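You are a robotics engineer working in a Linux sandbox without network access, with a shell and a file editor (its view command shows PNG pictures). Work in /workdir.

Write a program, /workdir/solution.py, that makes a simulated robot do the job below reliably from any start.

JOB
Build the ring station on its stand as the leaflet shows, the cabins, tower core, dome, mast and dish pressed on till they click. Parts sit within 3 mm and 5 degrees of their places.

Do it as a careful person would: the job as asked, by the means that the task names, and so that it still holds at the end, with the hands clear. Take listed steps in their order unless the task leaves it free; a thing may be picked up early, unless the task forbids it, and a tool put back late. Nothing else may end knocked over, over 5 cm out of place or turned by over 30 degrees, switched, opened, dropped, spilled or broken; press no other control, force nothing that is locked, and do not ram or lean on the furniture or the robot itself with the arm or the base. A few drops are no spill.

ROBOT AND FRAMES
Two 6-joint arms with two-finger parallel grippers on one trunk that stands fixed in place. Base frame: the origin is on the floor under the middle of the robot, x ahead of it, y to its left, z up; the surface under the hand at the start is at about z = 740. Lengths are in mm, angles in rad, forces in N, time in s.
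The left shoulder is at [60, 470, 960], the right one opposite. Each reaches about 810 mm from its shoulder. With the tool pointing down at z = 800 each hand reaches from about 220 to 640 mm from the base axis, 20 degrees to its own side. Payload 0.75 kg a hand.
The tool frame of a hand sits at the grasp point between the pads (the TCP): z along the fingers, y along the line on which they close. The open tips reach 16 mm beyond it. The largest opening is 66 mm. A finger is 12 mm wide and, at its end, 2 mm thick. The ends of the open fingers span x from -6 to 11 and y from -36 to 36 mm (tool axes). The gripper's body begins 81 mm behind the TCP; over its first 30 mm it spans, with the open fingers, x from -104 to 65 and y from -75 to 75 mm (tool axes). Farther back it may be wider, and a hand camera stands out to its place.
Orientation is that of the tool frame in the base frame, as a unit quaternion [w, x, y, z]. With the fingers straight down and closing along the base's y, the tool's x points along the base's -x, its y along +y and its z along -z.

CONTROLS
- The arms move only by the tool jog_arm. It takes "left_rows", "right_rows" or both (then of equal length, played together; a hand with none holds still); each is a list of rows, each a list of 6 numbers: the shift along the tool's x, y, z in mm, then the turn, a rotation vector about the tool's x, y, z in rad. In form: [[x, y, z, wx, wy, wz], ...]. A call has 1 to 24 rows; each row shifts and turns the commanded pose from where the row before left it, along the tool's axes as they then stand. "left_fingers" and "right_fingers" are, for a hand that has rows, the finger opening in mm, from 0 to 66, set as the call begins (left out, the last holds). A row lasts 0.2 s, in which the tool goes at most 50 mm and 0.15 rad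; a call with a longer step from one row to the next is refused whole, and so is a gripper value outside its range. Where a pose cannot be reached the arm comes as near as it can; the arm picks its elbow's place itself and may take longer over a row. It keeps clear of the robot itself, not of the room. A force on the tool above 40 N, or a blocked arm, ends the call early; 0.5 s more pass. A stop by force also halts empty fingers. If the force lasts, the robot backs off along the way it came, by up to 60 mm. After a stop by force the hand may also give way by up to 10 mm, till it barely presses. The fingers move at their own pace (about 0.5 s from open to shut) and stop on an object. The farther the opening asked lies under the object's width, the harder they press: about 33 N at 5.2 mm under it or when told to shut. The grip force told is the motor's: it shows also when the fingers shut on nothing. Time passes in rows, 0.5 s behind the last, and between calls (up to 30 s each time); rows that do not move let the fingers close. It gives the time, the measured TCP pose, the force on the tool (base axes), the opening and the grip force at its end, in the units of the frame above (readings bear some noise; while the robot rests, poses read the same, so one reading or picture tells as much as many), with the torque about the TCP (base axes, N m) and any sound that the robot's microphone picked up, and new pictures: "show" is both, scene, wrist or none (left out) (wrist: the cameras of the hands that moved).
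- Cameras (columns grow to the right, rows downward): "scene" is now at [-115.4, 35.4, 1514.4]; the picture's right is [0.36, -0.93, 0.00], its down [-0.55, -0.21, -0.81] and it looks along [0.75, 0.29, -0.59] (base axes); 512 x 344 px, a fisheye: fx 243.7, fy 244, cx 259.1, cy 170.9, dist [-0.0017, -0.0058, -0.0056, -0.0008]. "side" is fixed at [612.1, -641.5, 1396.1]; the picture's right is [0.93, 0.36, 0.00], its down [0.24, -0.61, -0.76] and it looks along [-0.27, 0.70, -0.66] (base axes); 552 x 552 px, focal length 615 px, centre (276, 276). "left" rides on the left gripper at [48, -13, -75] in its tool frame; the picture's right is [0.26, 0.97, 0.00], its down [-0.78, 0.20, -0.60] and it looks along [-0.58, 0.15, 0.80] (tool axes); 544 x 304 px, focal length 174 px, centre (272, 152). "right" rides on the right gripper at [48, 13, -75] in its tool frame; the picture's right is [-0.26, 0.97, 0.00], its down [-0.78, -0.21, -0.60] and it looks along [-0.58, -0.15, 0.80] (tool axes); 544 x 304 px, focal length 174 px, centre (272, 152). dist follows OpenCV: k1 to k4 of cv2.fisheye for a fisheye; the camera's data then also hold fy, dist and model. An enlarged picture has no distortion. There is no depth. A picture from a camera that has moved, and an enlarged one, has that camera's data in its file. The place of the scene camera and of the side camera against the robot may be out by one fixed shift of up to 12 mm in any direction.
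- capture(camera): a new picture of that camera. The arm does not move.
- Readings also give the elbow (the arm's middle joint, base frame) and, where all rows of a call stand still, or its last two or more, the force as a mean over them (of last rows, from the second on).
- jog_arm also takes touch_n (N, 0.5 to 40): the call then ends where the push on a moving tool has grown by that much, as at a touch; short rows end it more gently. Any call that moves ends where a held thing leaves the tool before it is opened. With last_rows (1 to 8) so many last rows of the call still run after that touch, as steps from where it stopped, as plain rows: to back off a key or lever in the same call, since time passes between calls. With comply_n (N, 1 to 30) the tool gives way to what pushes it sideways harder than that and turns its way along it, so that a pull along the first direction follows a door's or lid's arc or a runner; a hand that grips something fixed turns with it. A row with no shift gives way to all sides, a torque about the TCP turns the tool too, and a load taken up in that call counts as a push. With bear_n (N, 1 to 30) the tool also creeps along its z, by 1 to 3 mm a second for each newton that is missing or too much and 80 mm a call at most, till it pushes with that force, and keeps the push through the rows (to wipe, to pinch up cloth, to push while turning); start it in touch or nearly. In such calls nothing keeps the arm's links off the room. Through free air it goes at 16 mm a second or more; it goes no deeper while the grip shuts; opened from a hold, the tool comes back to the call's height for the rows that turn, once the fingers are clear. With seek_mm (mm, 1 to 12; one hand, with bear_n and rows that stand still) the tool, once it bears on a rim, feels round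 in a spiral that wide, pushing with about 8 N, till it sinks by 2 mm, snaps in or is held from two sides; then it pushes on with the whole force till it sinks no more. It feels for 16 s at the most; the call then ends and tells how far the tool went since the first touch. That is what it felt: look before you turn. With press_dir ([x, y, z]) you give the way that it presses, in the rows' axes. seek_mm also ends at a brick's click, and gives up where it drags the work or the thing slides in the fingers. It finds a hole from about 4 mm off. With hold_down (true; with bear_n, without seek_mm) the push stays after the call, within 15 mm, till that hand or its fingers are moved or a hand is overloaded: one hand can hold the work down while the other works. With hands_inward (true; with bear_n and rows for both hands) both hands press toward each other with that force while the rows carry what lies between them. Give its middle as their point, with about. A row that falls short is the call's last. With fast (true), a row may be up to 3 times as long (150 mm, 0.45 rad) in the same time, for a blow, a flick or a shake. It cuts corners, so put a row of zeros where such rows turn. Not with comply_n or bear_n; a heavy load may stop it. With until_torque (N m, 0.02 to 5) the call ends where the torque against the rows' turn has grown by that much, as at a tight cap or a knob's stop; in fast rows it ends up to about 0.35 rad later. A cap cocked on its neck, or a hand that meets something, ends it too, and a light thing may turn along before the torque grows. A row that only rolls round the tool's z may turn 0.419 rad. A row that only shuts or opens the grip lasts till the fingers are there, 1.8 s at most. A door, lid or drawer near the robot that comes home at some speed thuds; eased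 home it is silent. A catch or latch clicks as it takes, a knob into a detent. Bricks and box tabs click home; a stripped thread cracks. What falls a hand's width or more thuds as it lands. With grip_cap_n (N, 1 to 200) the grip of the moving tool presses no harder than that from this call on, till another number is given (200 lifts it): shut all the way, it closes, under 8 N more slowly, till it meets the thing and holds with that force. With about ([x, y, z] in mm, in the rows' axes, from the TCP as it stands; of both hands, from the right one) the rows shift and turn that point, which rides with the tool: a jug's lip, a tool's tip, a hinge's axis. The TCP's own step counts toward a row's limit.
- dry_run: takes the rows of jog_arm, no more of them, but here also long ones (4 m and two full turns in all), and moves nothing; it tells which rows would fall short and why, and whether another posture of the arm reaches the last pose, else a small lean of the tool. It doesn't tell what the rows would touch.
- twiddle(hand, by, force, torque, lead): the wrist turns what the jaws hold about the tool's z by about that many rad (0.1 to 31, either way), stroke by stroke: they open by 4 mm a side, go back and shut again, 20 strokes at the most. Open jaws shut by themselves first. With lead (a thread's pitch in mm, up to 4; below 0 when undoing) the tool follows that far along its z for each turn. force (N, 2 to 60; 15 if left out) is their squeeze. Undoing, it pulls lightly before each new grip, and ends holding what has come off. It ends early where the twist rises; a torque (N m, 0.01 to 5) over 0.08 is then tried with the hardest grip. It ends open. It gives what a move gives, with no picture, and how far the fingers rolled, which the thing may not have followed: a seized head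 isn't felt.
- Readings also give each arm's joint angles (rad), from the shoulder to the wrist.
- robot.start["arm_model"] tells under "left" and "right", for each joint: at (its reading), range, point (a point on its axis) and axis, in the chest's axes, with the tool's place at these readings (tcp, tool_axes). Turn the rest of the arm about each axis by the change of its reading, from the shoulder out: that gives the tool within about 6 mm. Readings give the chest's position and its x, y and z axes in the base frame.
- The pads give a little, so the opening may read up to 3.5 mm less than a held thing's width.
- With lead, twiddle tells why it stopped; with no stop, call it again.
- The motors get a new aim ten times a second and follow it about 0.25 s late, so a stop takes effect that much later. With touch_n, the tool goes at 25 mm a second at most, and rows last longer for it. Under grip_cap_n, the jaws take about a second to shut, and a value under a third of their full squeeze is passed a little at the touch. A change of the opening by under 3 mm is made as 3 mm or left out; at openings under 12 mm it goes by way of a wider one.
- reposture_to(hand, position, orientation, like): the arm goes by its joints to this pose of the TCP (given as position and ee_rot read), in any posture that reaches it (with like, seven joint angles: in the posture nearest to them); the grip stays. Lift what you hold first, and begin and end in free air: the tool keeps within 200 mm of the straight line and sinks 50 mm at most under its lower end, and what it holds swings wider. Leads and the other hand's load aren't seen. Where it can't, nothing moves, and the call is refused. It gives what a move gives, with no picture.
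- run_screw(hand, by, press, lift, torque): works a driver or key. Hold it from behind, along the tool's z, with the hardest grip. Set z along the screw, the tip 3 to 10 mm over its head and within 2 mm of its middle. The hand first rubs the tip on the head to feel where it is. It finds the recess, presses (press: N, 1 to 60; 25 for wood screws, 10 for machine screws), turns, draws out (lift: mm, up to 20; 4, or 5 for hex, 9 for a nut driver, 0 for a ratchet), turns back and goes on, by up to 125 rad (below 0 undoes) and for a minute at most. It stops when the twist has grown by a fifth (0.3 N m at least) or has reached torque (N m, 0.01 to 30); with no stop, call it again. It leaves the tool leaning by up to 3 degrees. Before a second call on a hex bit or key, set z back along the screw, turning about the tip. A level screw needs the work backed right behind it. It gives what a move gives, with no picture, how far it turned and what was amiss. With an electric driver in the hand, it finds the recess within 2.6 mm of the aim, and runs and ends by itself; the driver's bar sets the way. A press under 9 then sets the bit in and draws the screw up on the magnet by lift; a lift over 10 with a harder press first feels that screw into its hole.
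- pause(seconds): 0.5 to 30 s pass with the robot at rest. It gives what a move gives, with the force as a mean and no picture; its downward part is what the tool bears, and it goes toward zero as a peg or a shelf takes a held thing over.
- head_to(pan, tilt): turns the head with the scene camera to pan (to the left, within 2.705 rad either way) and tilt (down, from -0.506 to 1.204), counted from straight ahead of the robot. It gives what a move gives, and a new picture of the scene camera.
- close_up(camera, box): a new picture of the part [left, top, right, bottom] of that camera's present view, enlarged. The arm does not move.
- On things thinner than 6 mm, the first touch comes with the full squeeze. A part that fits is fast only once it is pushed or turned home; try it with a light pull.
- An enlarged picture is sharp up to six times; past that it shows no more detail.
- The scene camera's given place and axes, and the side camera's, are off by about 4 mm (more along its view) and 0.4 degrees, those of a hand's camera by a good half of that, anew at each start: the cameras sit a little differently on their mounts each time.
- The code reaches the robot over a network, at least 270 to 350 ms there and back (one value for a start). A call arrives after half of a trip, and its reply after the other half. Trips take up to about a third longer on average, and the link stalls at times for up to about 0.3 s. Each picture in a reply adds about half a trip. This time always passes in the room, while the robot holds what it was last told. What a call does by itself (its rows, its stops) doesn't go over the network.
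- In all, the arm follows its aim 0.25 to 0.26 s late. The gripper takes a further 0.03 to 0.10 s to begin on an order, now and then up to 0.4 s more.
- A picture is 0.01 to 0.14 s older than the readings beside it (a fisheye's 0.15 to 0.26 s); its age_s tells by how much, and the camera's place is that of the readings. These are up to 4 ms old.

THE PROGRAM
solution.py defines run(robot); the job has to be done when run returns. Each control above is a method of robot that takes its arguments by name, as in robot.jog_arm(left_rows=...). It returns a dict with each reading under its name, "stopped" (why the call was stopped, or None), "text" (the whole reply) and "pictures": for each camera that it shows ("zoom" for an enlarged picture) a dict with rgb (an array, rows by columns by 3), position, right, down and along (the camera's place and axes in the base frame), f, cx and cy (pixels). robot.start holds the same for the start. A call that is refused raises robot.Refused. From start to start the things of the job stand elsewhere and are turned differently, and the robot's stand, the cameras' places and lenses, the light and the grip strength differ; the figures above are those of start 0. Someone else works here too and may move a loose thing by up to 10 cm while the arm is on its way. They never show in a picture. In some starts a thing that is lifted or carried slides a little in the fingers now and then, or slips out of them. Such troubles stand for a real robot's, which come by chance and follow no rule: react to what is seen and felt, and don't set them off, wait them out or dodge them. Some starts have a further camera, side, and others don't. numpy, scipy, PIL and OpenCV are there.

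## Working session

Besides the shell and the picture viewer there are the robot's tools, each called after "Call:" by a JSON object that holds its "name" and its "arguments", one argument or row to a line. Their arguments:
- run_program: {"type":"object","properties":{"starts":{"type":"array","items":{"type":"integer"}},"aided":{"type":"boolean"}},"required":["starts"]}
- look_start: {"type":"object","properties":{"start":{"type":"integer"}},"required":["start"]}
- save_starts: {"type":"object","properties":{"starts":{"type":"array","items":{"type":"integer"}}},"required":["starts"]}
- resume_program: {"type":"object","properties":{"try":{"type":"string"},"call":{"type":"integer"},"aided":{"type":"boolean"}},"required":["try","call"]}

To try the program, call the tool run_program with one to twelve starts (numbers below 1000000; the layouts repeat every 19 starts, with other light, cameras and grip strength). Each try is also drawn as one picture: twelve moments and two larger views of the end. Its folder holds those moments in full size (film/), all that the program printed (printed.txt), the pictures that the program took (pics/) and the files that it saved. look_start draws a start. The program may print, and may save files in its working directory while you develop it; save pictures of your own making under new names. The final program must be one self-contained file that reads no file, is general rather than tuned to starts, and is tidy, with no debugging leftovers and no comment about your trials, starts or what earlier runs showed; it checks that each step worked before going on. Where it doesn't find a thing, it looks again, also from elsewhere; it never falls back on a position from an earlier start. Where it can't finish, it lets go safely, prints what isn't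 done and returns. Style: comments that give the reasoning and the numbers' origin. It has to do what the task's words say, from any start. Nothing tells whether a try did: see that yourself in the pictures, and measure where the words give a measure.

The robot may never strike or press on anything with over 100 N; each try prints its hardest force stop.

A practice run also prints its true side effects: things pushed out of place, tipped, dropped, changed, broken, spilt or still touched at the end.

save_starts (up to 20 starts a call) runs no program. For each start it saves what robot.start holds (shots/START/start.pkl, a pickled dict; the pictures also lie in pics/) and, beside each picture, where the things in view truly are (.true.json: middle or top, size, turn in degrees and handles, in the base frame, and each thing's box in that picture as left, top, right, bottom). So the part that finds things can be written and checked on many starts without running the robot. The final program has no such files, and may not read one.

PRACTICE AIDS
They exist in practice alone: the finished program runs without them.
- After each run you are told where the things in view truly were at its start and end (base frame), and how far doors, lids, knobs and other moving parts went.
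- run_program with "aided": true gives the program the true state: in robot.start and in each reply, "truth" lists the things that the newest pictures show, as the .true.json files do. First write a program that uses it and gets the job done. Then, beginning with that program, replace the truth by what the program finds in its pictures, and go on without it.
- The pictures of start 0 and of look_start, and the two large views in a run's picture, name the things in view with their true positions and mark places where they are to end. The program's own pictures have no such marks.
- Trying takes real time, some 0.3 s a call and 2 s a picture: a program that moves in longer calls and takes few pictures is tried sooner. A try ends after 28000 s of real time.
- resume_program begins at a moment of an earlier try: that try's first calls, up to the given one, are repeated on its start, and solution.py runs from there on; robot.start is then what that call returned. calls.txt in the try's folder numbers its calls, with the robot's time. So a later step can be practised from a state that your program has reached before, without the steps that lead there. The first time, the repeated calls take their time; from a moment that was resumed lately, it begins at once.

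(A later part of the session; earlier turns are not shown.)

```bash
cd /workdir; cat src/h_build.py
```

```text
from g_job import *

# ---------------------------------------------------------------------------------------------
# Taking parts and fitting them
# ---------------------------------------------------------------------------------------------

# Forces (N) tried in turn on a part that has to click. The arm stops itself at a reading of 40 N.
CLICK_FORCES = (8, 12, 16, 20, 24, 28)
# Where a part that won't go on is tried next (mm along and across the camera's line of sight). The chamfers
# catch it from about 1.5 mm off.
RETRIES = [(0, 0), (0, 0), (1.4, 0), (-1.4, 0), (0, 1.4), (0, -1.4), (2.8, 0), (-2.8, 0)]
DEGREES = np.array([1, 1, 1, 57.3, 57.3, 57.3])     #DEBUG


def ball(centre, radius):
    return centre + radius * np.r_[EYE, -EYE]


class Held:
    """A part in a hand. P is its pose in the tool's frame, and usual where it is expected to stay."""

    def __init__(self, thing, grasp, P):
        self.thing, self.kind, self.grasp, self.width = thing, thing.kind, grasp, grasp.width
        self.P = self.usual = P
        self.deliveries = 0


class Handler(Workplace):
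    """The single operations: taking a part, setting it down, fitting it, pressing it home."""

    def __init__(self, robot):
        super().__init__(robot)
        self.planner = Planner(self.scene, self.arms)

    def look_at(self, arm, thing):
        others = [(t.kind.shape, t.T) for t in self.scene.loose if t is not thing and norm(t.centre - thing.centre) < t.kind.radius + 110]
        view = arm.look(np.r_[thing.points(), ball(thing.centre, thing.kind.radius * .6 + 12)])
        return view.variant(cover=self.scene.furniture() + others)

    def inspect(self, arm, thing):
        """Finds a loose part exactly with the hand's camera."""
        kind, scene, view = thing.kind, self.scene, self.look_at(arm, thing)

        def refine(T):
            cov = doubt(T, (4, 4, 2), (6, 6, 8))
            return Fit(kind.shape, [view], locate(kind.shape, view, T, cov, 10, rad([-10, 0, 10])).T, cov)
        fit = refine(thing.T)
        if fit.match < .7:       # the head camera may have mistaken how it lies
            small = view.shrunk(1.4 * norm(thing.centre - view.camera[:3, 3]) / view.f)
            guesses = sorted(scene.candidates(small, kind, small.project(thing.centre), kind.rests), key=lambda t: -t.merit)
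            fit = max([fit] + [refine(t.T) for t in guesses[:3]], key=lambda f: f.match * f.count / (f.count + 20))
        say('inspect', kind.name, 'match %.2f rim %.2f' % (fit.match, fit.rim), carry(fit.T, kind.middle) - thing.centre, 'tilt %.1f' % np.degrees(angle(fit.T[:3, 2], UP)), show=(view, [(kind.shape, fit.T)]))    #DEBUG
        if fit.match < .5:
            scene.loose.remove(thing)
            scene.phantoms.append(thing)
            raise Trouble(f'the {kind.name} is not where it was')
        thing.T = fit.T

    def look_pose(self, arm, T):
        """Backed off from a grasp, so that the part shows above the fingers in the picture."""
        space = Space(self.scene)
        for lift, back in ((0, 75), (20, 75), (40, 50), (70, 50), (70, 20), (110, 50), (110, 0)):
            L = arm.within_reach(shift(0, 0, lift) @ T @ shift(0, 0, -back))
            q = arm.joints_for(L)
            if space.gap(L, 0, 66, False) > 15 and self.lowest(arm, L) > TABLE + 45 and arm.plate_gap(L, q) > 10 and q[4] > LOW[4]:
                break
        return L

    def pick(self, plan, places):
        """Looks at the part, plans again with what shows, and takes it. Gives the plan that was used."""
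        arm, thing, kind = plan.arm, plan.thing, plan.thing.kind
        for _ in range(3):
            planned = plan.tool
            self.travel(arm, self.look_pose(arm, planned), 66)
            self.inspect(arm, thing)
            again = self.planner.plan([thing], places, [arm])
            if again is None or again.cost > plan.cost + 6:
                return None
            plan = again
            if not differ(planned, plan.tool, 25, 30):
                break
        grasp, T = plan.grasp, plan.tool
        say('pick', arm.name, kind.name, 'cost %.1f' % plan.cost, 'lean %.0f' % np.degrees(angle(T[:3, 2], -UP)), 'width', grasp.width, carry(T, TIP), 'relay' if plan.place is None else '')    #DEBUG
        arm.line(arm.within_reach(shift(0, 0, 24) @ T), 20, opening=grasp.opening)
        arm.settle(shift(0, 0, 18) @ T, TIP, (1.2, 1.2, 3, .02, .02, .02), 2)
        # A last look, since the part may have been moved while the hand came down.
        view = self.look_at(arm, thing)
        fit = Fit(kind.shape, [view], thing.T, doubt(thing.T, (1.5, 1.5, .7), 1.5))
        say('second', 'match %.2f n %d' % (fit.match, fit.count), fit.T[:3, 3] - thing.T[:3, 3], show=(view, [(kind.shape, fit.T)]))    #DEBUG
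        if fit.count > 40 and fit.match < .35:
            raise Trouble(f'the {kind.name} has moved')
        moved = shift(*carry(fit.T, kind.middle) - thing.centre) if fit.count > 40 and fit.match > .6 else pose()
        T = moved @ T
        arm.settle(shift(0, 0, 16) @ T, TIP, (.8, .8, 3, .02, .02, .02), 2)
        arm.line(shift(0, 0, 2) @ T, 6)
        arm.settle(T, TIP, (.8, .8, .7, .025, .025, .025), 3)
        say('at grasp', arm.miss(T, TIP) * DEGREES)    #DEBUG
        # The closing fingers centre the part between them.
        P = inv(arm.tool()) @ moved @ plan.source @ grasp.skew
        P[1, 3] -= carry(P @ grasp.G, TIP)[1]
        arm.grip(0)
        say('gripped', arm.opening)    #DEBUG
        if not -4 < arm.opening - grasp.width < 2.5:
            thing.failed.append((arm, grasp))
            self.let_go(arm, grasp.opening)
            raise Trouble(f'the {kind.name} was not caught')
        self.scene.loose.remove(thing)
        arm.held = Held(thing, grasp, P)
        arm.rise(35, 10)
        self.still_held(arm)
        return plan

    def let_go(self, arm, opening):
        arm.held = None
        arm.grip(opening)
        arm.rise(45, 12)

    def still_held(self, arm):
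        if arm.opening < max(1, arm.held.width - 4):
            name, arm.held = arm.held.kind.name, None
            raise Trouble(f'the {name} slipped out')

    def see_held(self, arm, view):
        """Measures how the part sits in the fingers. The pads leave it little freedom but to slide and swing between them."""
        held, inside = arm.held, view.variant(arm.eye)
        self.still_held(arm)

        def fit_near(P):
            return Fit(held.kind.shape, [inside], P, doubt(P, (2, .5, 2), (1.5, 4, 1.5)))
        fit = fit_near(held.usual)
        if fit.match < .6:
            for a in rad(np.arange(-45, 46, 9)):
                swung = shift(*TIP - 4 * UP) @ about_y(a) @ shift(*4 * UP - TIP) @ held.usual
                other = fit_near(sweep(held.kind.shape, swung, inside, view.f / 12)[1])
                if other.match > max(.6, fit.match + .05) and other.count > fit.count / 2:
                    fit = other
        if fit.match > .5 and differ(held.usual, fit.T, 2, 4):
            held.usual = fit.T
            fit = fit_near(held.usual)
        say('held', 'match %.2f n %d' % (fit.match, fit.count), np.kron(np.eye(2), held.P[:3, :3]) @ apart(held.P, fit.T) * DEGREES, show=(inside, [(held.kind.shape, fit.T)]) if fit.match < .7 else None)    #DEBUG
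        if fit.match > .4:
            held.P = fit.T

    def see_station(self, arm, view, T, mm, degrees, without=None):
        """The station's pose as this picture has it, or None. It takes up what calibration has left of the arm's errors."""
        cover = [(arm.held.kind.shape, view.tool @ arm.held.P)] if arm.held else []
        cover += [(without.kind.shape, T @ without.T)] if without else []
        shape = self.scene.station_without(without) if without else self.scene.station
        cov = doubt(T, (mm, mm, .7), (.15, .15, degrees)) + doubt_from(T, view.tool, .6, .25)
        fit = Fit(shape, [view.variant(cover=cover)], T, cov)
        say('station', 'match %.2f n %d' % (fit.match, fit.count), apart(T, fit.T) * DEGREES, show=(view.variant(cover=cover), [(shape, fit.T)] + cover))    #DEBUG
        return fit.T if fit.match > .5 and fit.count > 60 else None

    def hover(self, arm, T):
        """Goes to a pose near T that is above the whole station, and backed off so that the fingers hide little of it."""
        for back in (35, 0):
            H = T @ shift(0, 0, -back)
            H = arm.within_reach(shift(0, 0, max(0, TABLE + self.scene.station.ends[..., 2].max() + 8 - self.lowest(arm, H))) @ H)
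            q = arm.joints_for(H)
            if q[4] > LOW[4] and arm.plate_gap(H, q) > 10:
                break
        self.travel(arm, H)

    def find_station(self, arm, without=None):
        """The station's pose, seen from the hover."""
        stand = self.see_station(arm, arm.look(self.scene.stand.points(), 1.1), self.scene.stand.T, 3, 1.5, without)
        if stand is None:
            raise Trouble('the stand is not where it was')
        self.scene.move_stand(stand)
        return stand

    def come_down(self, arm, T):
        """From the hover across to straight above T, then down to it."""
        height = arm.tool()[2, 3] - T[2, 3]
        if height > 3 and norm(arm.tool()[:2, 3] - T[:2, 3]) > 6:
            arm.line(arm.within_reach(shift(0, 0, height) @ T), 15)
        arm.line(T, 12)

    def deliver(self, plan, places):
        """Brings the held part where the plan says, planning anew if it has slid in the fingers."""
        arm, held = plan.arm, plan.arm.held
        held.deliveries += 1
        for _ in range(3):
            before = held.P
            if plan.place is None:
                self.travel(arm, shift(0, 0, 30) @ plan.target @ inv(held.P))
            else:
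                self.hover(arm, shift(0, 0, held.kind.entry + 12) @ plan.target @ inv(held.P))
            self.still_held(arm)
            self.see_held(arm, arm.look(carry(arm.tool() @ held.P, held.kind.skin), 1.5))
            if not differ(before, held.P, 4, 6):
                break
            plan = self.planner.onward(arm, places)
            if plan is None:
                raise Trouble(f'there is nowhere to put the {held.kind.name}')
        self.set_down(arm, plan.target) if plan.place is None else self.fit_in(arm, plan)

    def set_down(self, arm, target):
        held = arm.held
        T, foot = target @ inv(held.P), carry(held.P, held.kind.middle)
        arm.line(shift(0, 0, 8) @ T, 8)
        arm.settle(shift(0, 0, 5) @ T, foot, (2, 2, 1.5, .015, .015, .05), 2)
        arm.line(shift(0, 0, -1) @ T, 3)
        self.still_held(arm)
        say('set down', held.kind.name, arm.miss(T, foot) * DEGREES)    #DEBUG
        held.thing.T = shift(*-arm.miss(T, foot)[:2], 0) @ target
        self.scene.loose.append(held.thing)
        self.let_go(arm, held.width + 2 * RELEASE)

    def line_up(self, arm, place, rough, offset):
        """Holds the part just over its pegs, and corrects by sight till it is in line. Gives the tool's pose with it seated."""
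        held, kind, stand = arm.held, arm.held.kind, rough
        within = np.array([.3, .3, 1, .008, .008, .05 if kind.symmetry == ROUND else .35 / kind.radius])

        def seat():
            return shift(*offset) @ stand @ place @ inv(held.P)
        self.come_down(arm, shift(0, 0, kind.entry + 8) @ seat())
        for height in (4, 3, 3, 3):
            arm.settle(shift(0, 0, kind.entry + height) @ seat(), held.P[:3, 3], within, 3)
            view = arm.look(np.r_[carry(arm.tool() @ held.P, kind.skin), ball(carry(stand @ place, kind.entry * UP), 30)], 1.15)
            self.see_held(arm, view)
            seen = self.see_station(arm, view, rough, 1.2, .7)
            stand = stand if seen is None else seen
            miss = arm.miss(shift(0, 0, kind.entry + height) @ seat(), held.P[:3, 3])
            say('miss', miss * DEGREES)    #DEBUG
            if norm(miss[:2]) < 1.5 and norm(miss[3:5]) < .03:
                break
        arm.settle(shift(0, 0, kind.entry + 2.5) @ seat(), held.P[:3, 3], within, 4)
        say('lined up', arm.miss(shift(0, 0, kind.entry + 2.5) @ seat(), held.P[:3, 3]) * DEGREES)    #DEBUG
        return seat()

    def lower(self, arm, seat, heights, forces):
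        """Steps down through these heights over the seat. Where the part sticks it is pushed; False if it stays stuck."""
        kind, foot = arm.held.kind, arm.held.P[:3, 3]
        within = np.array([.3, .3, .6, .008, .008, .05 if kind.symmetry == ROUND else .35 / kind.radius])

        def height():
            return -arm.miss(seat, foot)[2]
        for goal in heights:
            if height() > goal + .5:
                arm.step(shift(0, 0, goal) @ seat, foot, within, free=False)
                say('lowered', goal, arm.miss(seat, foot) * DEGREES, arm.force)    #DEBUG
        for force in forces:
            if height() < heights[-1] + 1.3:
                break
            arm.bear(shift(0, 0, height()) @ seat, foot, -force * UP)
            say('pushed', force, arm.miss(seat, foot) * DEGREES, arm.force)    #DEBUG
        return height() < heights[-1] + 1.3

    def press(self, arm, T, point, forces):
        """Bears down with that point of the tool, at about T, ever harder until a click is heard."""
        clicks = arm.clicks
        # The ring overhangs the stand's foot by 20 mm; a push that slants inward there keeps it from tipping.
        out = (carry(T, point) - self.scene.stand.T[:3, 3]) * (1, 1, 0)
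        way = -UP - .18 * unit(out) * (norm(out) > 60)
        for force in forces:
            height = -arm.miss(T, point)[2]
            if arm.clicks > clicks or height < -4:
                break
            arm.bear(shift(0, 0, height) @ T, point, force * way)
            say('pressed', force, arm.miss(T, point) * DEGREES, arm.force)    #DEBUG
        arm.bear(shift(0, 0, -arm.miss(T, point)[2]) @ T, point, 0 * way)
        say('relaxed', arm.miss(T, point) * DEGREES, arm.force)    #DEBUG

    def fit_in(self, arm, plan):
        """Lines the held part up with its place, lowers it onto its pegs and presses it home."""
        scene, held, kind, thing = self.scene, arm.held, arm.held.kind, arm.held.thing
        place, clicks = inv(scene.stand.T) @ plan.target, arm.clicks
        for k, (along, across) in enumerate(RETRIES):
            if k % 2 == 0:
                if k:
                    self.hover(arm, arm.tool())
                stand = self.find_station(arm)
            ahead = unit(arm.tool()[:3, :3] @ SIGHT * (1, 1, 0))
            seat = self.line_up(arm, place, stand, along * ahead + across * np.cross(UP, ahead))
            if self.lower(arm, seat, kind.entry + np.array([1, -1.5, -4.5]), (3, 6)):
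                break
            arm.line(shift(0, 0, kind.entry + 10) @ seat, 5)
        else:
            thing.failed.append((arm, held.grasp))
            raise Trouble(f'the {kind.name} would not go on')
        thing.T, thing.home = plan.place, False
        scene.set_built(scene.built + [thing])
        try:
            # From here on the pegs tell where the part has to go.
            foot = held.P[:3, 3]
            seat = shift(*-arm.miss(seat, foot)[:2], 0) @ seat
            end = 3 if kind.clicks else .5
            self.lower(arm, seat, np.r_[np.arange(kind.entry - 8, end + 1.5, -4), end], (5, 10))
            if arm.clicks == clicks:
                self.press(arm, seat, foot, CLICK_FORCES if kind.clicks else (4,))
        finally:
            self.let_go(arm, held.width + 2 * RELEASE)
            thing.clicked = arm.clicks > clicks
        self.check_fitted(arm, thing)

    def check_fitted(self, arm, thing):
        """Looks whether a part is on its pegs, and whether it is all the way down."""
        scene, kind = self.scene, thing.kind
        T = scene.stand.T @ thing.T
        view = arm.look(np.r_[carry(T, kind.skin), ball(carry(T, kind.middle), 45)], 1.2)
        stand = self.see_station(arm, view, scene.stand.T, 2, 1, thing)
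        stand = scene.stand.T if stand is None else stand
        view, T = view.variant(cover=[(scene.station_without(thing), stand)]), stand @ thing.T
        fit = max((Fit(kind.shape, [view], shift(0, 0, z) @ T, doubt(T, (.8, .8, 2.5), 2)) for z in np.arange(0, kind.entry, 5)), key=lambda f: f.score)
        high = fit.T[2, 3] - T[2, 3]
        say('placed', kind.name, 'clicked' * thing.clicked, 'match %.2f n %d' % (fit.match, fit.count), apart(T, fit.T) * DEGREES, show=(view, [(kind.shape, fit.T)]))    #DEBUG
        if fit.match < .45 and not thing.clicked:
            scene.set_built([t for t in scene.built if t is not thing])
            raise Trouble(f'the {kind.name} is not in its place')
        thing.high = max(0, high)
        thing.home = thing.clicked or thing.pushes >= 2 or high < 2.5 and not kind.clicks

    def press_home(self, thing):
        """Presses on top of a part that is on its pegs but hasn't clicked or gone right down."""
        thing.pushes += 1
        plan = self.planner.pressing(thing)
        if plan is None:
            thing.home = True
            raise Trouble(f'the {thing.kind.name} cannot be pressed on')
        arm, place = plan.arm, inv(self.scene.stand.T) @ plan.target
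        self.hover(arm, shift(0, 0, thing.high + 12) @ plan.target @ plan.grasp.G)
        arm.grip(plan.grasp.width)
        clicks, T = arm.clicks, self.find_station(arm, thing) @ place @ plan.grasp.G
        self.come_down(arm, shift(0, 0, thing.high + 8) @ T)
        arm.settle(shift(0, 0, thing.high + 3) @ T, TIP, (.4, .4, 1, .02, .02, .03))
        arm.line(shift(0, 0, -1) @ T, 2)
        self.press(arm, T, TIP, CLICK_FORCES if thing.kind.clicks else (5, 10))
        thing.clicked = arm.clicks > clicks
        arm.rise(45, 12)
        arm.grip(40)
        self.check_fitted(arm, thing)


class Builder(Handler):
    """Decides what to do next from what is known, and takes stock anew after any trouble."""

    MOST_TROUBLES = 30

    def open_places(self, name, places):
        return [p for p in places if not any(t.kind.name == name and norm(t.T[:3, 3] - p[:3, 3]) < 10 for t in self.scene.built)]

    def open_step(self):
        """The kind of part that the leaflet wants next, and its open places."""
        for name, places in STEPS:
            if self.open_places(name, places):
                return KINDS[name], self.open_places(name, places)
        return None, []

    def take_stock(self):
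        for arm in self.arms:
            if not arm.parked and self.lowest(arm, arm.tool()) < self.skyline() - 10:
                arm.command(arm.q - arm.lag(arm.q).mean(0))
                arm.rise(40, 10)
            if arm.held:
                self.still_held(arm)
        self.clear_view()
        if self.scene.stand is None:
            self.scene.first_survey()
        elif any(arm.held for arm in self.arms):
            self.scene.move_stand(self.scene.stand_seen())
        else:
            self.scene.survey()

    def seek(self, kind):
        """Looks farther afield for a kind of part that the usual survey didn't find."""
        self.clear_view()
        self.scene.survey(ALL_TILES)
        if not any(t.kind is kind for t in self.scene.loose):
            self.scene.phantoms = []
            raise Trouble(f'no {kind.name} is to be seen')

    def advance(self):
        """Does the next thing that is needed; False when all is done."""
        kind, places = self.open_step()
        for arm in self.arms:
            if not arm.calibrated:
                self.calibrate(arm)
                return True
            if arm.held:
                places = places if arm.held.kind is kind and arm.held.deliveries < 3 else []
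                plan = self.planner.onward(arm, places)
                if plan is None:
                    raise Trouble(f'there is nowhere to put the {arm.held.kind.name}')
                self.deliver(plan, places)
                return True
        for thing in self.scene.built:
            if not thing.home:
                self.press_home(thing)
                return True
        if kind is None:
            return False
        self.checkpoint(kind.name)    #DEBUG
        things = [t for t in self.scene.loose if t.kind is kind]
        if not things:
            self.seek(kind)
            return True
        plan = self.planner.plan(things, places)
        if plan is None:
            raise Trouble(f'no hand can take the {kind.name}')
        plan = self.pick(plan, places)
        if plan:
            self.deliver(plan, places)
        return True

    def build(self):
        upset, troubles = self.scene.stand is None, 0
        while troubles < self.MOST_TROUBLES:
            try:
                if upset:
                    self.take_stock()
                upset = False
                if not self.advance():
                    break
            except Trouble as trouble:
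                say('TROUBLE', trouble)    #DEBUG
                upset, troubles = True, troubles + 1
        self.clear_view()

    def checkpoint(self, name):    #DEBUG
        pass    #DEBUG
```

Call:
{"name": "run_program", "arguments": {
  "starts": [1,4,6,7,3,8],
  "aided": true
}}

```text
start 1: the program ran to its end; ended at 159 s after 83 calls; force stops 0; side effects: none; picture: runs/024_start1/film.png
truly, at the start (base frame, mm): station stand middle [433.0, -14.0, 773.0], turned -100.0 degrees; ring segment middle [622.0, 231.0, 745.0], turned -81.0 degrees; cabin middle [535.0, 174.0, 754.0], turned -87.0 degrees; ring segment middle [477.0, 285.0, 750.0], turned -87.0 degrees; cabin middle [470.0, 184.0, 754.0], turned 172.0 degrees; ring segment middle [419.0, 283.0, 750.0], turned -87.0 degrees; cabin middle [407.0, 168.0, 754.0], turned -87.0 degrees; ring segment middle [331.0, 290.0, 750.0], turned 54.0 degrees; cabin middle [343.0, 165.0, 754.0], turned -87.0 degrees; deck ring middle [478.0, -290.0, 750.0], turned 88.0 degrees; solar panel middle [546.0, -195.0, 785.0], turned -90.0 degrees; solar panel middle [546.0, -285.0, 785.0], turned -90.0 degrees; tower core middle [378.0, -162.0, 759.0], turned -106.0 degrees; dome middle [417.0, -217.0, 756.0], turned 64.0 degrees; mast middle [354.0, -180.0, 751.0], turned 171.0 degrees; radar dish middle [340.0, -316.0, 754.0], turned -173.0 degrees
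truly, at the end (base frame, mm): station stand middle [433.0, -14.0, 773.0], turned -100.0 degrees; ring segment middle [622.0, 231.0, 745.0], turned -81.0 degrees; cabin middle [535.0, 174.0, 754.0], turned -87.0 degrees; ring segment middle [477.0, 285.0, 750.0], turned -87.0 degrees; cabin middle [470.0, 184.0, 754.0], turned 172.0 degrees; ring segment middle [419.0, 283.0, 750.0], turned -87.0 degrees; cabin middle [407.0, 168.0, 754.0], turned -87.0 degrees; ring segment middle [331.0, 290.0, 750.0], turned 54.0 degrees; cabin middle [343.0, 165.0, 754.0], turned -87.0 degrees; deck ring middle [478.0, -290.0, 750.0], turned 88.0 degrees; solar panel middle [546.0, -195.0, 785.0], turned -90.0 degrees; solar panel middle [546.0, -285.0, 785.0], turned -90.0 degrees; tower core middle [378.0, -162.0, 759.0], turned -106.0 degrees; dome middle [417.0, -217.0, 756.0], turned 64.0 degrees; mast middle [354.0, -180.0, 751.0], turned 171.0 degrees; radar dish middle [340.0, -316.0, 754.0], turned -173.0 degrees

start 4: the program ran to its end; ended at 160 s after 84 calls; force stops 0; side effects: none; picture: runs/024_start4/film.png
truly, at the start (base frame, mm): station stand middle [402.0, -166.0, 773.0], turned 171.0 degrees; ring segment middle [590.0, 152.0, 745.0], turned -79.0 degrees; cabin middle [484.0, 9.0, 754.0], turned -92.0 degrees; ring segment middle [434.0, 125.0, 750.0], turned -92.0 degrees; cabin middle [420.0, 11.0, 754.0], turned -92.0 degrees; ring segment middle [376.0, 127.0, 750.0], turned -92.0 degrees; cabin middle [349.0, 32.0, 754.0], turned -47.0 degrees; ring segment middle [302.0, 142.0, 750.0], turned 102.0 degrees; cabin middle [292.0, 15.0, 754.0], turned -92.0 degrees; deck ring middle [412.0, -433.0, 750.0],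 turned -90.0 degrees; solar panel middle [487.0, -347.0, 785.0], turned -90.0 degrees; solar panel middle [486.0, -437.0, 785.0], turned -90.0 degrees; tower core middle [444.0, -365.0, 759.0], turned -23.0 degrees; dome middle [356.0, -338.0, 756.0], turned 3.0 degrees; mast middle [360.0, -378.0, 751.0], turned 152.0 degrees; radar dish middle [312.0, -479.0, 754.0], turned 80.0 degrees
truly, at the end (base frame, mm): station stand middle [402.0, -166.0, 773.0], turned 171.0 degrees; ring segment middle [590.0, 152.0, 745.0], turned -79.0 degrees; cabin middle [484.0, 9.0, 754.0], turned -92.0 degrees; ring segment middle [434.0, 125.0, 750.0], turned -92.0 degrees; cabin middle [420.0, 11.0, 754.0], turned -92.0 degrees; ring segment middle [376.0, 127.0, 750.0], turned -92.0 degrees; cabin middle [349.0, 32.0, 754.0], turned -47.0 degrees; ring segment middle [302.0, 142.0, 750.0], turned 102.0 degrees; cabin middle [292.0, 15.0, 754.0], turned -92.0 degrees; deck ring middle [412.0, -433.0, 750.0], turned -90.0 degrees; solar panel middle [487.0, -347.0, 785.0], turned -90.0 degrees; solar panel middle [486.0, -437.0, 785.0], turned -90.0 degrees; tower core middle [444.0, -365.0, 759.0], turned -23.0 degrees; dome middle [356.0, -338.0, 756.0], turned 3.0 degrees; mast middle [360.0, -378.0, 751.0], turned 152.0 degrees; radar dish middle [312.0, -479.0, 754.0], turned 80.0 degrees

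start 6: the program ran to its end; ended at 149 s after 82 calls; force stops 0; side effects: none; picture: runs/024_start6/film.png
truly, at the start (base frame, mm): station stand middle [420.0, -66.0, 773.0], turned -179.0 degrees; ring segment middle [550.0, 226.0, 750.0], turned -90.0 degrees; cabin middle [546.0, 112.0, 754.0], turned -90.0 degrees; ring segment middle [492.0, 226.0, 750.0], turned -90.0 degrees; cabin middle [475.0, 96.0, 754.0], turned 79.0 degrees; ring segment middle [434.0, 226.0, 750.0], turned -90.0 degrees; cabin middle [418.0, 112.0, 754.0], turned -90.0 degrees; ring segment middle [376.0, 226.0, 750.0], turned -90.0 degrees; cabin middle [354.0, 112.0, 754.0], turned -90.0 degrees; deck ring middle [472.0, -332.0, 750.0], turned -90.0 degrees; solar panel middle [546.0, -245.0, 785.0], turned -90.0 degrees; solar panel middle [546.0, -335.0, 785.0], turned -90.0 degrees; tower core middle [481.0, -210.0, 759.0], turned -18.0 degrees; dome middle [400.0, -248.0, 756.0], turned -9.0 degrees; mast middle [564.0, -173.0, 746.0], turned 88.0 degrees; radar dish middle [347.0, -326.0, 754.0], turned 91.0 degrees
truly, at the end (base frame, mm): station stand middle [420.0, -66.0, 773.0], turned -179.0 degrees; ring segment middle [550.0, 226.0, 750.0], turned -90.0 degrees; cabin middle [546.0, 112.0, 754.0], turned -90.0 degrees; ring segment middle [492.0, 226.0, 750.0], turned -90.0 degrees; cabin middle [475.0, 96.0, 754.0], turned 79.0 degrees; ring segment middle [434.0, 226.0, 750.0], turned -90.0 degrees; cabin middle [418.0, 112.0, 754.0], turned -90.0 degrees; ring segment middle [376.0, 226.0, 750.0], turned -90.0 degrees; cabin middle [354.0, 112.0, 754.0], turned -90.0 degrees; deck ring middle [472.0, -332.0, 750.0], turned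 -90.0 degrees; solar panel middle [546.0, -245.0, 785.0], turned -90.0 degrees; solar panel middle [546.0, -335.0, 785.0], turned -90.0 degrees; tower core middle [481.0, -210.0, 759.0], turned -18.0 degrees; dome middle [400.0, -248.0, 756.0], turned -9.0 degrees; mast middle [564.0, -173.0, 746.0], turned 88.0 degrees; radar dish middle [347.0, -326.0, 754.0], turned 91.0 degrees

start 7: the program ran to its end; ended at 152 s after 83 calls; force stops 0; side effects: none; picture: runs/024_start7/film.png
truly, at the start (base frame, mm): station stand middle [497.0, -64.0, 773.0], turned 172.0 degrees; ring segment middle [714.0, 265.0, 745.0], turned 50.0 degrees; cabin middle [596.0, 112.0, 754.0], turned -90.0 degrees; ring segment middle [581.0, 256.0, 750.0], turned 21.0 degrees; cabin middle [505.0, 92.0, 754.0], turned -93.0 degrees; ring segment middle [484.0, 226.0, 750.0], turned -90.0 degrees; cabin middle [556.0, 175.0, 754.0], turned -131.0 degrees; ring segment middle [426.0, 226.0, 750.0], turned -90.0 degrees; cabin middle [404.0, 112.0, 754.0], turned -90.0 degrees; deck ring middle [541.0, -303.0, 750.0], turned -73.0 degrees; solar panel middle [596.0, -245.0, 785.0], turned -90.0 degrees; solar panel middle [596.0, -335.0, 785.0], turned -90.0 degrees; tower core middle [548.0, -232.0, 760.0], turned 22.0 degrees; dome middle [435.0, -210.0, 756.0], turned 72.0 degrees; mast middle [620.0, -182.0, 751.0], turned 130.0 degrees; radar dish middle [360.0, -266.0, 749.0], turned -156.0 degrees
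truly, at the end (base frame, mm): station stand middle [497.0, -64.0, 773.0], turned 172.0 degrees; ring segment middle [714.0, 265.0, 745.0], turned 50.0 degrees; cabin middle [596.0, 112.0, 754.0], turned -90.0 degrees; ring segment middle [581.0, 256.0, 750.0], turned 21.0 degrees; cabin middle [505.0, 92.0, 754.0], turned -93.0 degrees; ring segment middle [484.0, 226.0, 750.0], turned -90.0 degrees; cabin middle [556.0, 175.0, 754.0], turned -131.0 degrees; ring segment middle [426.0, 226.0, 750.0], turned -90.0 degrees; cabin middle [404.0, 112.0, 754.0], turned -90.0 degrees; deck ring middle [541.0, -303.0, 750.0], turned -73.0 degrees; solar panel middle [596.0, -245.0, 785.0], turned -90.0 degrees; solar panel middle [596.0, -335.0, 785.0], turned -90.0 degrees; tower core middle [548.0, -232.0, 760.0], turned 22.0 degrees; dome middle [435.0, -210.0, 756.0], turned 72.0 degrees; mast middle [620.0, -182.0, 751.0], turned 130.0 degrees; radar dish middle [360.0, -266.0, 749.0], turned -156.0 degrees

start 3: the program ran to its end; ended at 164 s after 84 calls; force stops 0; side effects: none; picture: runs/024_start3/film.png
truly, at the start (base frame, mm): station stand middle [368.0, -16.0, 773.0], turned 78.0 degrees; ring segment middle [578.0, 302.0, 745.0], turned -76.0 degrees; cabin middle [496.0, 162.0, 754.0], turned -90.0 degrees; ring segment middle [464.0, 290.0, 750.0], turned -72.0 degrees; cabin middle [432.0, 162.0, 754.0], turned -90.0 degrees; ring segment middle [384.0, 276.0, 750.0], turned -90.0 degrees; cabin middle [368.0, 162.0, 754.0], turned -90.0 degrees; ring segment middle [307.0, 314.0, 750.0], turned 49.0 degrees; cabin middle [304.0, 162.0, 754.0], turned -90.0 degrees; deck ring middle [420.0, -273.0, 750.0], turned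 -73.0 degrees; solar panel middle [491.0, -205.0, 785.0], turned -87.0 degrees; solar panel middle [496.0, -295.0, 785.0], turned -87.0 degrees; tower core middle [383.0, -185.0, 759.0], turned 61.0 degrees; dome middle [300.0, -340.0, 756.0], turned -66.0 degrees; mast middle [418.0, -217.0, 751.0], turned -139.0 degrees; radar dish middle [355.0, -272.0, 754.0], turned -73.0 degrees
truly, at the end (base frame, mm): station stand middle [368.0, -16.0, 773.0], turned 78.0 degrees; ring segment middle [578.0, 302.0, 745.0], turned -76.0 degrees; cabin middle [496.0, 162.0, 754.0], turned -90.0 degrees; ring segment middle [464.0, 290.0, 750.0], turned -72.0 degrees; cabin middle [432.0, 162.0, 754.0], turned -90.0 degrees; ring segment middle [384.0, 276.0, 750.0], turned -90.0 degrees; cabin middle [368.0, 162.0, 754.0], turned -90.0 degrees; ring segment middle [307.0, 314.0, 750.0], turned 49.0 degrees; cabin middle [304.0, 162.0, 754.0], turned -90.0 degrees; deck ring middle [420.0, -273.0, 750.0], turned -73.0 degrees; solar panel middle [491.0, -205.0, 785.0], turned -87.0 degrees; solar panel middle [496.0, -295.0, 785.0], turned -87.0 degrees; tower core middle [383.0, -185.0, 759.0], turned 61.0 degrees; dome middle [300.0, -340.0, 756.0], turned -66.0 degrees; mast middle [418.0, -217.0, 751.0], turned -139.0 degrees; radar dish middle [355.0, -272.0, 754.0], turned -73.0 degrees

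start 8: the program ran to its end; ended at 163 s after 84 calls; force stops 0; side effects: none; picture: runs/024_start8/film.png
truly, at the start (base frame, mm): station stand middle [398.0, -57.0, 773.0], turned -97.0 degrees; ring segment middle [610.0, 261.0, 745.0], turned -104.0 degrees; cabin middle [496.0, 112.0, 754.0], turned -90.0 degrees; ring segment middle [442.0, 226.0, 750.0], turned -90.0 degrees; cabin middle [432.0, 112.0, 754.0], turned -90.0 degrees; ring segment middle [384.0, 226.0, 750.0], turned -90.0 degrees; cabin middle [368.0, 112.0, 754.0], turned -90.0 degrees; ring segment middle [326.0, 226.0, 750.0], turned -90.0 degrees; cabin middle [277.0, 136.0, 754.0], turned 11.0 degrees; deck ring middle [413.0, -337.0, 750.0], turned -88.0 degrees; solar panel middle [483.0, -247.0, 785.0], turned -88.0 degrees; solar panel middle [487.0, -337.0, 785.0], turned -88.0 degrees; tower core middle [371.0, -245.0, 759.0], turned 15.0 degrees; dome middle [356.0, -303.0, 756.0], turned -90.0 degrees; mast middle [307.0, -376.0, 751.0], turned -134.0 degrees; radar dish middle [441.0, -258.0, 754.0], turned -27.0 degrees
truly, at the end (base frame, mm): station stand middle [398.0, -57.0, 773.0], turned -97.0 degrees; ring segment middle [610.0, 261.0, 745.0], turned -104.0 degrees; cabin middle [496.0, 112.0, 754.0], turned -90.0 degrees; ring segment middle [442.0, 226.0, 750.0], turned -90.0 degrees; cabin middle [432.0, 112.0, 754.0], turned -90.0 degrees; ring segment middle [384.0, 226.0, 750.0], turned -90.0 degrees; cabin middle [368.0, 112.0, 754.0], turned -90.0 degrees; ring segment middle [326.0, 226.0, 750.0], turned -90.0 degrees; cabin middle [277.0, 136.0, 754.0], turned 11.0 degrees; deck ring middle [413.0, -337.0, 750.0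], turned -88.0 degrees; solar panel middle [483.0, -247.0, 785.0], turned -88.0 degrees; solar panel middle [487.0, -337.0, 785.0], turned -88.0 degrees; tower core middle [371.0, -245.0, 759.0], turned 15.0 degrees; dome middle [356.0, -303.0, 756.0], turned -90.0 degrees; mast middle [307.0, -376.0, 751.0], turned -134.0 degrees; radar dish middle [441.0, -258.0, 754.0], turned -27.0 degrees
```

```bash
cd /workdir; cat lg.py; cat dev/rec.py; cat mont.py; for s in 1 4 6 7 3 8; do echo == $s; python3 lg.py 024_start$s 0 999 'head|scan|TROUBLE|Trace|stand moved|end cpu' | cut -c1-900; done; ls runs/024_start1 runs/024_start1/dbg
```

```text
import sys,re
"""lg.py run from to [regex]"""
d,a,b=sys.argv[1],int(sys.argv[2]),int(sys.argv[3]);pat=sys.argv[4] if len(sys.argv)>4 else '.'
import glob
for l in open(glob.glob('/workdir/runs/'+d+'*')[0]+'/log.txt'):
    m=re.match(r'\s*([\d.]+) #(\d+) (.*)',l)
    if not m:
        if re.search(pat,l): print(l.rstrip()[:200])
        continue
    n,t=int(m[2]),m[3]
    if not a<=n<=b: continue
    if t.startswith('   >'):
        t=re.sub(r"\{.*\}","",t);t=re.sub(r"stops so far: \d+, the hardest at \d+ N( / )?","",t)
        if len(t.split())<=2: continue
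    t=re.sub(r' +',' ',t).replace('[ ','[').replace(' ]',']');t=re.sub(r' sd \[.*','',t)
    if re.search(pat,t): print(n,t[:230])
"""dev only: wraps the robot, logs calls to calls.log, keeps the last truth"""
import numpy as np, time, pickle, os
class Rec:
    def __init__(s,robot):
        s.r=robot;s.start=robot.start;s.Refused=robot.Refused;s.truth={};s.f=open('log.txt','a');s.t=0;s.n=0;s.take(robot.start)
    def take(s,r):
        if r.get('truth'): s.last_truth=r['truth']
        s.t=r.get('time_s',s.t)
    def say(s,*a):
        print('%6.1f #%d'%(s.t,s.n),*a,file=s.f,flush=True)
    def __getattr__(s,name):
        fn=getattr(s.r,name)
        def call(**k):
            r=fn(**k);s.n+=1;s.take(r)
            if name!='close_up':
                ex=[l for l in r['text'].split('\n') if not l.startswith(('left joints','right joints','left_','right_','time_s','chest','head pan')) and l.strip()]
                if ex: s.say('   >',name,{a:b for a,b in k.items() if 'rows' not in a and a!='show'},' / '.join(ex)[:400])
            return r
        return call
import sys, cv2, numpy as np
def mont(files,out,cols=2,size=None):
    ims=[cv2.imread(f) if isinstance(f,str) else f for f in files]
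    if size: ims=[cv2.resize(i,None,fx=size/max(i.shape[:2]),fy=size/max(i.shape[:2]),interpolation=cv2.INTER_AREA) for i in ims]
    h=max(i.shape[0] for i in ims); w=max(i.shape[1] for i in ims)
    rows=(len(ims)+cols-1)//cols
    M=np.zeros((rows*h,cols*w,3),np.uint8)
    for k,i in enumerate(ims):
        M[(k//cols)*h:(k//cols)*h+i.shape[0],(k%cols)*w:(k%cols)*w+i.shape[1]]=i
    cv2.imwrite(out,M)
if __name__=="__main__":
    mont(sys.argv[4:],sys.argv[1],int(sys.argv[2]),int(sys.argv[3]) or None)
== 1
11 head [('cabi', 0.85, array([472., 180., 755.])), ('cabi', 0.85, array([346., 163., 754.])), ('cabi', 0.82, array([409., 165., 755.])), ('cabi', 0.8, array([536., 169., 756.])), ('segm', 0.93, array([421., 280., 749.])), ('segm', 0
38 stand moved [-0.01 -0.13 0. 0. 0. -0.] [-0.16 -0.13 0.31 0.8 0.06 -2.61] [-0.72 -0.96 2.06] [-0.73 2.05 -3.29] [-0.4 -0.47 0.67]
65 stand moved [0. 0.07 0. 0. 0. 0.] [0.84 0.1 0.02 -2.2 -0.65 0.06] [-0.57 -0.15 1.05] [1.76 3.36 -3.29] [4.46 0.15 -1.83]
71 scan 15 [('cabi', 0.85), ('cabi', 0.85), ('cabi', 0.82), ('cabi', 0.8), ('segm', 0.93), ('segm', 0.91), ('segm', 0.82), ('segm', 0.73), ('deck', 0.92), ('dish', 0.57), ('mast', 0.63), ('dome', 0.88), ('pane', 0.71), ('pane', 0.68)
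80 scan 14 [('cabi', 0.85), ('cabi', 0.85), ('cabi', 0.8), ('segm', 0.93), ('segm', 0.91), ('segm', 0.82), ('segm', 0.73), ('deck', 0.92), ('dish', 0.57), ('mast', 0.63), ('dome', 0.88), ('pane', 0.71), ('pane', 0.68), ('core', 0.81)
83 end cpu 18 mem 287
== 4
11 head [('cabi', 0.89, array([436., 2., 756.])), ('cabi', 0.89, array([501., 0., 755.])), ('cabi', 0.88, array([307., 6., 756.])), ('cabi', 0.75, array([367., 23., 751.])), ('segm', 0.94, array([320., 133., 750.])), ('segm', 0.92, a
39 stand moved [-0.14 -0.04 0. 0. 0. 0.] [0.16 0.04 -0.18 -0.73 0.98 2.36] [-0.14 -0.36 -1.46] [-9.7 9.84 -11.72] [2.68 3.34 0.5]
66 stand moved [0.18 0.1 0. 0. 0. -0.] [-0.06 0.08 -0.26 1.71 -1.39 -0.17] [-0.7 0.08 1.33] [-5.86 11.12 -11.72] [1.55 -1.46 -1.63]
72 scan 15 [('cabi', 0.89), ('cabi', 0.89), ('cabi', 0.88), ('cabi', 0.75), ('segm', 0.94), ('segm', 0.92), ('segm', 0.9), ('segm', 0.69), ('deck', 0.86), ('dish', 0.69), ('mast', 0.7), ('dome', 0.76), ('pane', 0.61), ('pane', 0.42),
81 scan 14 [('cabi', 0.89), ('cabi', 0.88), ('cabi', 0.75), ('segm', 0.94), ('segm', 0.92), ('segm', 0.9), ('segm', 0.69), ('deck', 0.86), ('dish', 0.69), ('mast', 0.7), ('dome', 0.76), ('pane', 0.61), ('pane', 0.42), ('core', 0.59)]
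84 end cpu 18 mem 302
== 6
11 head [('cabi', 0.86, array([556., 116., 756.])), ('cabi', 0.82, array([427., 115., 756.])), ('cabi', 0.79, array([485., 99., 754.])), ('cabi', 0.73, array([361., 114., 758.])), ('segm', 0.92, array([501., 230., 750.])), ('segm', 0
37 stand moved [0.15 0.02 0. 0. 0. -0.] [-1.33 -0.15 -0.21 3.99 -2.61 1.68] [-0.41 -0.4 1.06] [6.16 -7.53 -7.59] [3.03 0. -1.88]
64 stand moved [0.27 0.14 0. 0. 0. -0.] [-2.01 -0.49 0.3 3.69 -1.16 -1.02] [-0.39 -0.3 1.52] [5.91 -6.54 -7.59] [-0.66 0.39 -4.88]
70 scan 15 [('cabi', 0.86), ('cabi', 0.82), ('cabi', 0.79), ('cabi', 0.73), ('segm', 0.92), ('segm', 0.92), ('segm', 0.91), ('segm', 0.8), ('deck', 0.9), ('dish', 0.52), ('mast', 0.73), ('dome', 0.88), ('pane', 0.61), ('pane', 0.56),
79 scan 14 [('cabi', 0.86), ('cabi', 0.82), ('cabi', 0.73), ('segm', 0.92), ('segm', 0.92), ('segm', 0.91), ('segm', 0.8), ('deck', 0.9), ('dish', 0.52), ('mast', 0.73), ('dome', 0.88), ('pane', 0.61), ('pane', 0.56), ('core', 0.68)]
82 end cpu 17 mem 299
== 7
11 head [('cabi', 0.89, array([604., 102., 755.])), ('cabi', 0.88, array([564., 165., 754.])), ('cabi', 0.85, array([411., 103., 754.])), ('cabi', 0.83, array([511., 82., 755.])), ('segm', 0.94, array([433., 217., 749.])), ('segm', 0
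38 stand moved [0.06 0.05 0. 0. 0. 0.] [0.9 -0.17 0.22 -1.53 -0.41 0.46] [-0.27 0.71 0.94] [-0.59 7.96 -10.44] [3.45 -3.66 -5.54]
65 stand moved [-0.2 -0.17 0. 0. 0. -0.] [1.44 0.32 -0.27 -2.65 -1.74 0.27] [-0.43 -0.55 0.49] [4.94 11.46 -10.44] [-2.03 2.04 -0.3]
71 scan 15 [('cabi', 0.89), ('cabi', 0.88), ('cabi', 0.85), ('cabi', 0.83), ('segm', 0.94), ('segm', 0.94), ('segm', 0.8), ('segm', 0.78), ('deck', 0.91), ('dish', 0.58), ('mast', 0.6), ('dome', 0.78), ('pane', 0.73), ('pane', 0.6), 
80 scan 14 [('cabi', 0.89), ('cabi', 0.88), ('cabi', 0.85), ('segm', 0.94), ('segm', 0.94), ('segm', 0.8), ('segm', 0.78), ('deck', 0.91), ('dish', 0.58), ('mast', 0.6), ('dome', 0.78), ('pane', 0.73), ('pane', 0.6), ('core', 0.65)]
83 end cpu 18 mem 288
== 3
11 head [('cabi', 0.83, array([368., 160., 754.])), ('cabi', 0.83, array([431., 160., 755.])), ('cabi', 0.83, array([494., 159., 755.])), ('cabi', 0.79, array([303., 159., 755.])), ('segm', 0.94, array([382., 274., 749.])), ('segm', 
38 stand moved [-0.1 -0.04 0. 0. 0. -0.] [-0.64 0.09 -0.03 0.72 2.61 1.49] [0.59 -0.29 1.71] [-10.21 3.31 7.68] [0.49 0.67 -5.05]
66 stand moved [0. -0.01 0. 0. 0. 0.] [0.08 -0.08 0.23 0.02 1.09 2.29] [0.14 -0.02 0.54] [-9.94 3.47 7.68] [-0.33 1.41 -0.38]
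72 scan 15 [('cabi', 0.83), ('cabi', 0.83), ('cabi', 0.83), ('cabi', 0.79), ('segm', 0.94), ('segm', 0.93), ('segm', 0.75), ('segm', 0.67), ('deck', 0.91), ('dish', 0.53), ('mast', 0.53), ('dome', 0.73), ('pane', 0.62), ('pane', 0.56
81 scan 15 [('cabi', 0.83), ('cabi', 0.83), ('cabi', 0.83), ('cabi', 0.79), ('segm', 0.94), ('segm', 0.93), ('segm', 0.75), ('segm', 0.67), ('deck', 0.91), ('dish', 0.53), ('mast', 0.53), ('dome', 0.73), ('pane', 0.62), ('pane', 0.56
84 end cpu 16 mem 294
== 8
11 head [('cabi', 0.83, array([439., 117., 756.])), ('cabi', 0.83, array([376., 117., 755.])), ('cabi', 0.82, array([503., 117., 757.])), ('cabi', 0.82, array([284., 141., 755.])), ('segm', 0.95, array([333., 232., 749.])), ('segm', 
39 stand moved [0.02 0.07 0. 0. 0. -0.] [1.22 0.71 -0.77 -4.57 -2.81 1.14] [-0.53 -0.15 0.84] [9.5 -1.4 -4.91] [-1.61 3.1 -1.52]
66 stand moved [-0.07 -0.01 0. 0. 0. 0.] [-0.99 0.21 -0.3 0.27 2.33 -1.91] [-0.3 -0.4 1.39] [-4.36 -10.11 -4.91] [0.02 0.1 0.23]
72 scan 15 [('cabi', 0.83), ('cabi', 0.83), ('cabi', 0.82), ('cabi', 0.82), ('segm', 0.95), ('segm', 0.94), ('segm', 0.91), ('segm', 0.74), ('deck', 0.92), ('dish', 0.68), ('mast', 0.72), ('dome', 0.9), ('pane', 0.74), ('pane', 0.67)
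81 scan 14 [('cabi', 0.83), ('cabi', 0.82), ('cabi', 0.82), ('segm', 0.95), ('segm', 0.94), ('segm', 0.91), ('segm', 0.74), ('deck', 0.92), ('dish', 0.68), ('mast', 0.72), ('dome', 0.9), ('pane', 0.74), ('pane', 0.67), ('core', 0.78)
84 end cpu 19 mem 288
runs/024_start1:
calls.txt
ck65.pkl
ck83.pkl
dbg
film
film.png
log.txt
pics
printed.txt
solution.py

runs/024_start1/dbg:
0071_scan.jpg
0071_scan.pkl
0080_scan.jpg
0080_scan.pkl
```

```bash
cd /workdir; python3 mont.py /tmp/m.png 2 900 runs/024_start1/dbg/*scan.jpg runs/024_start4/dbg/*scan.jpg
```

```text
(no output)
```

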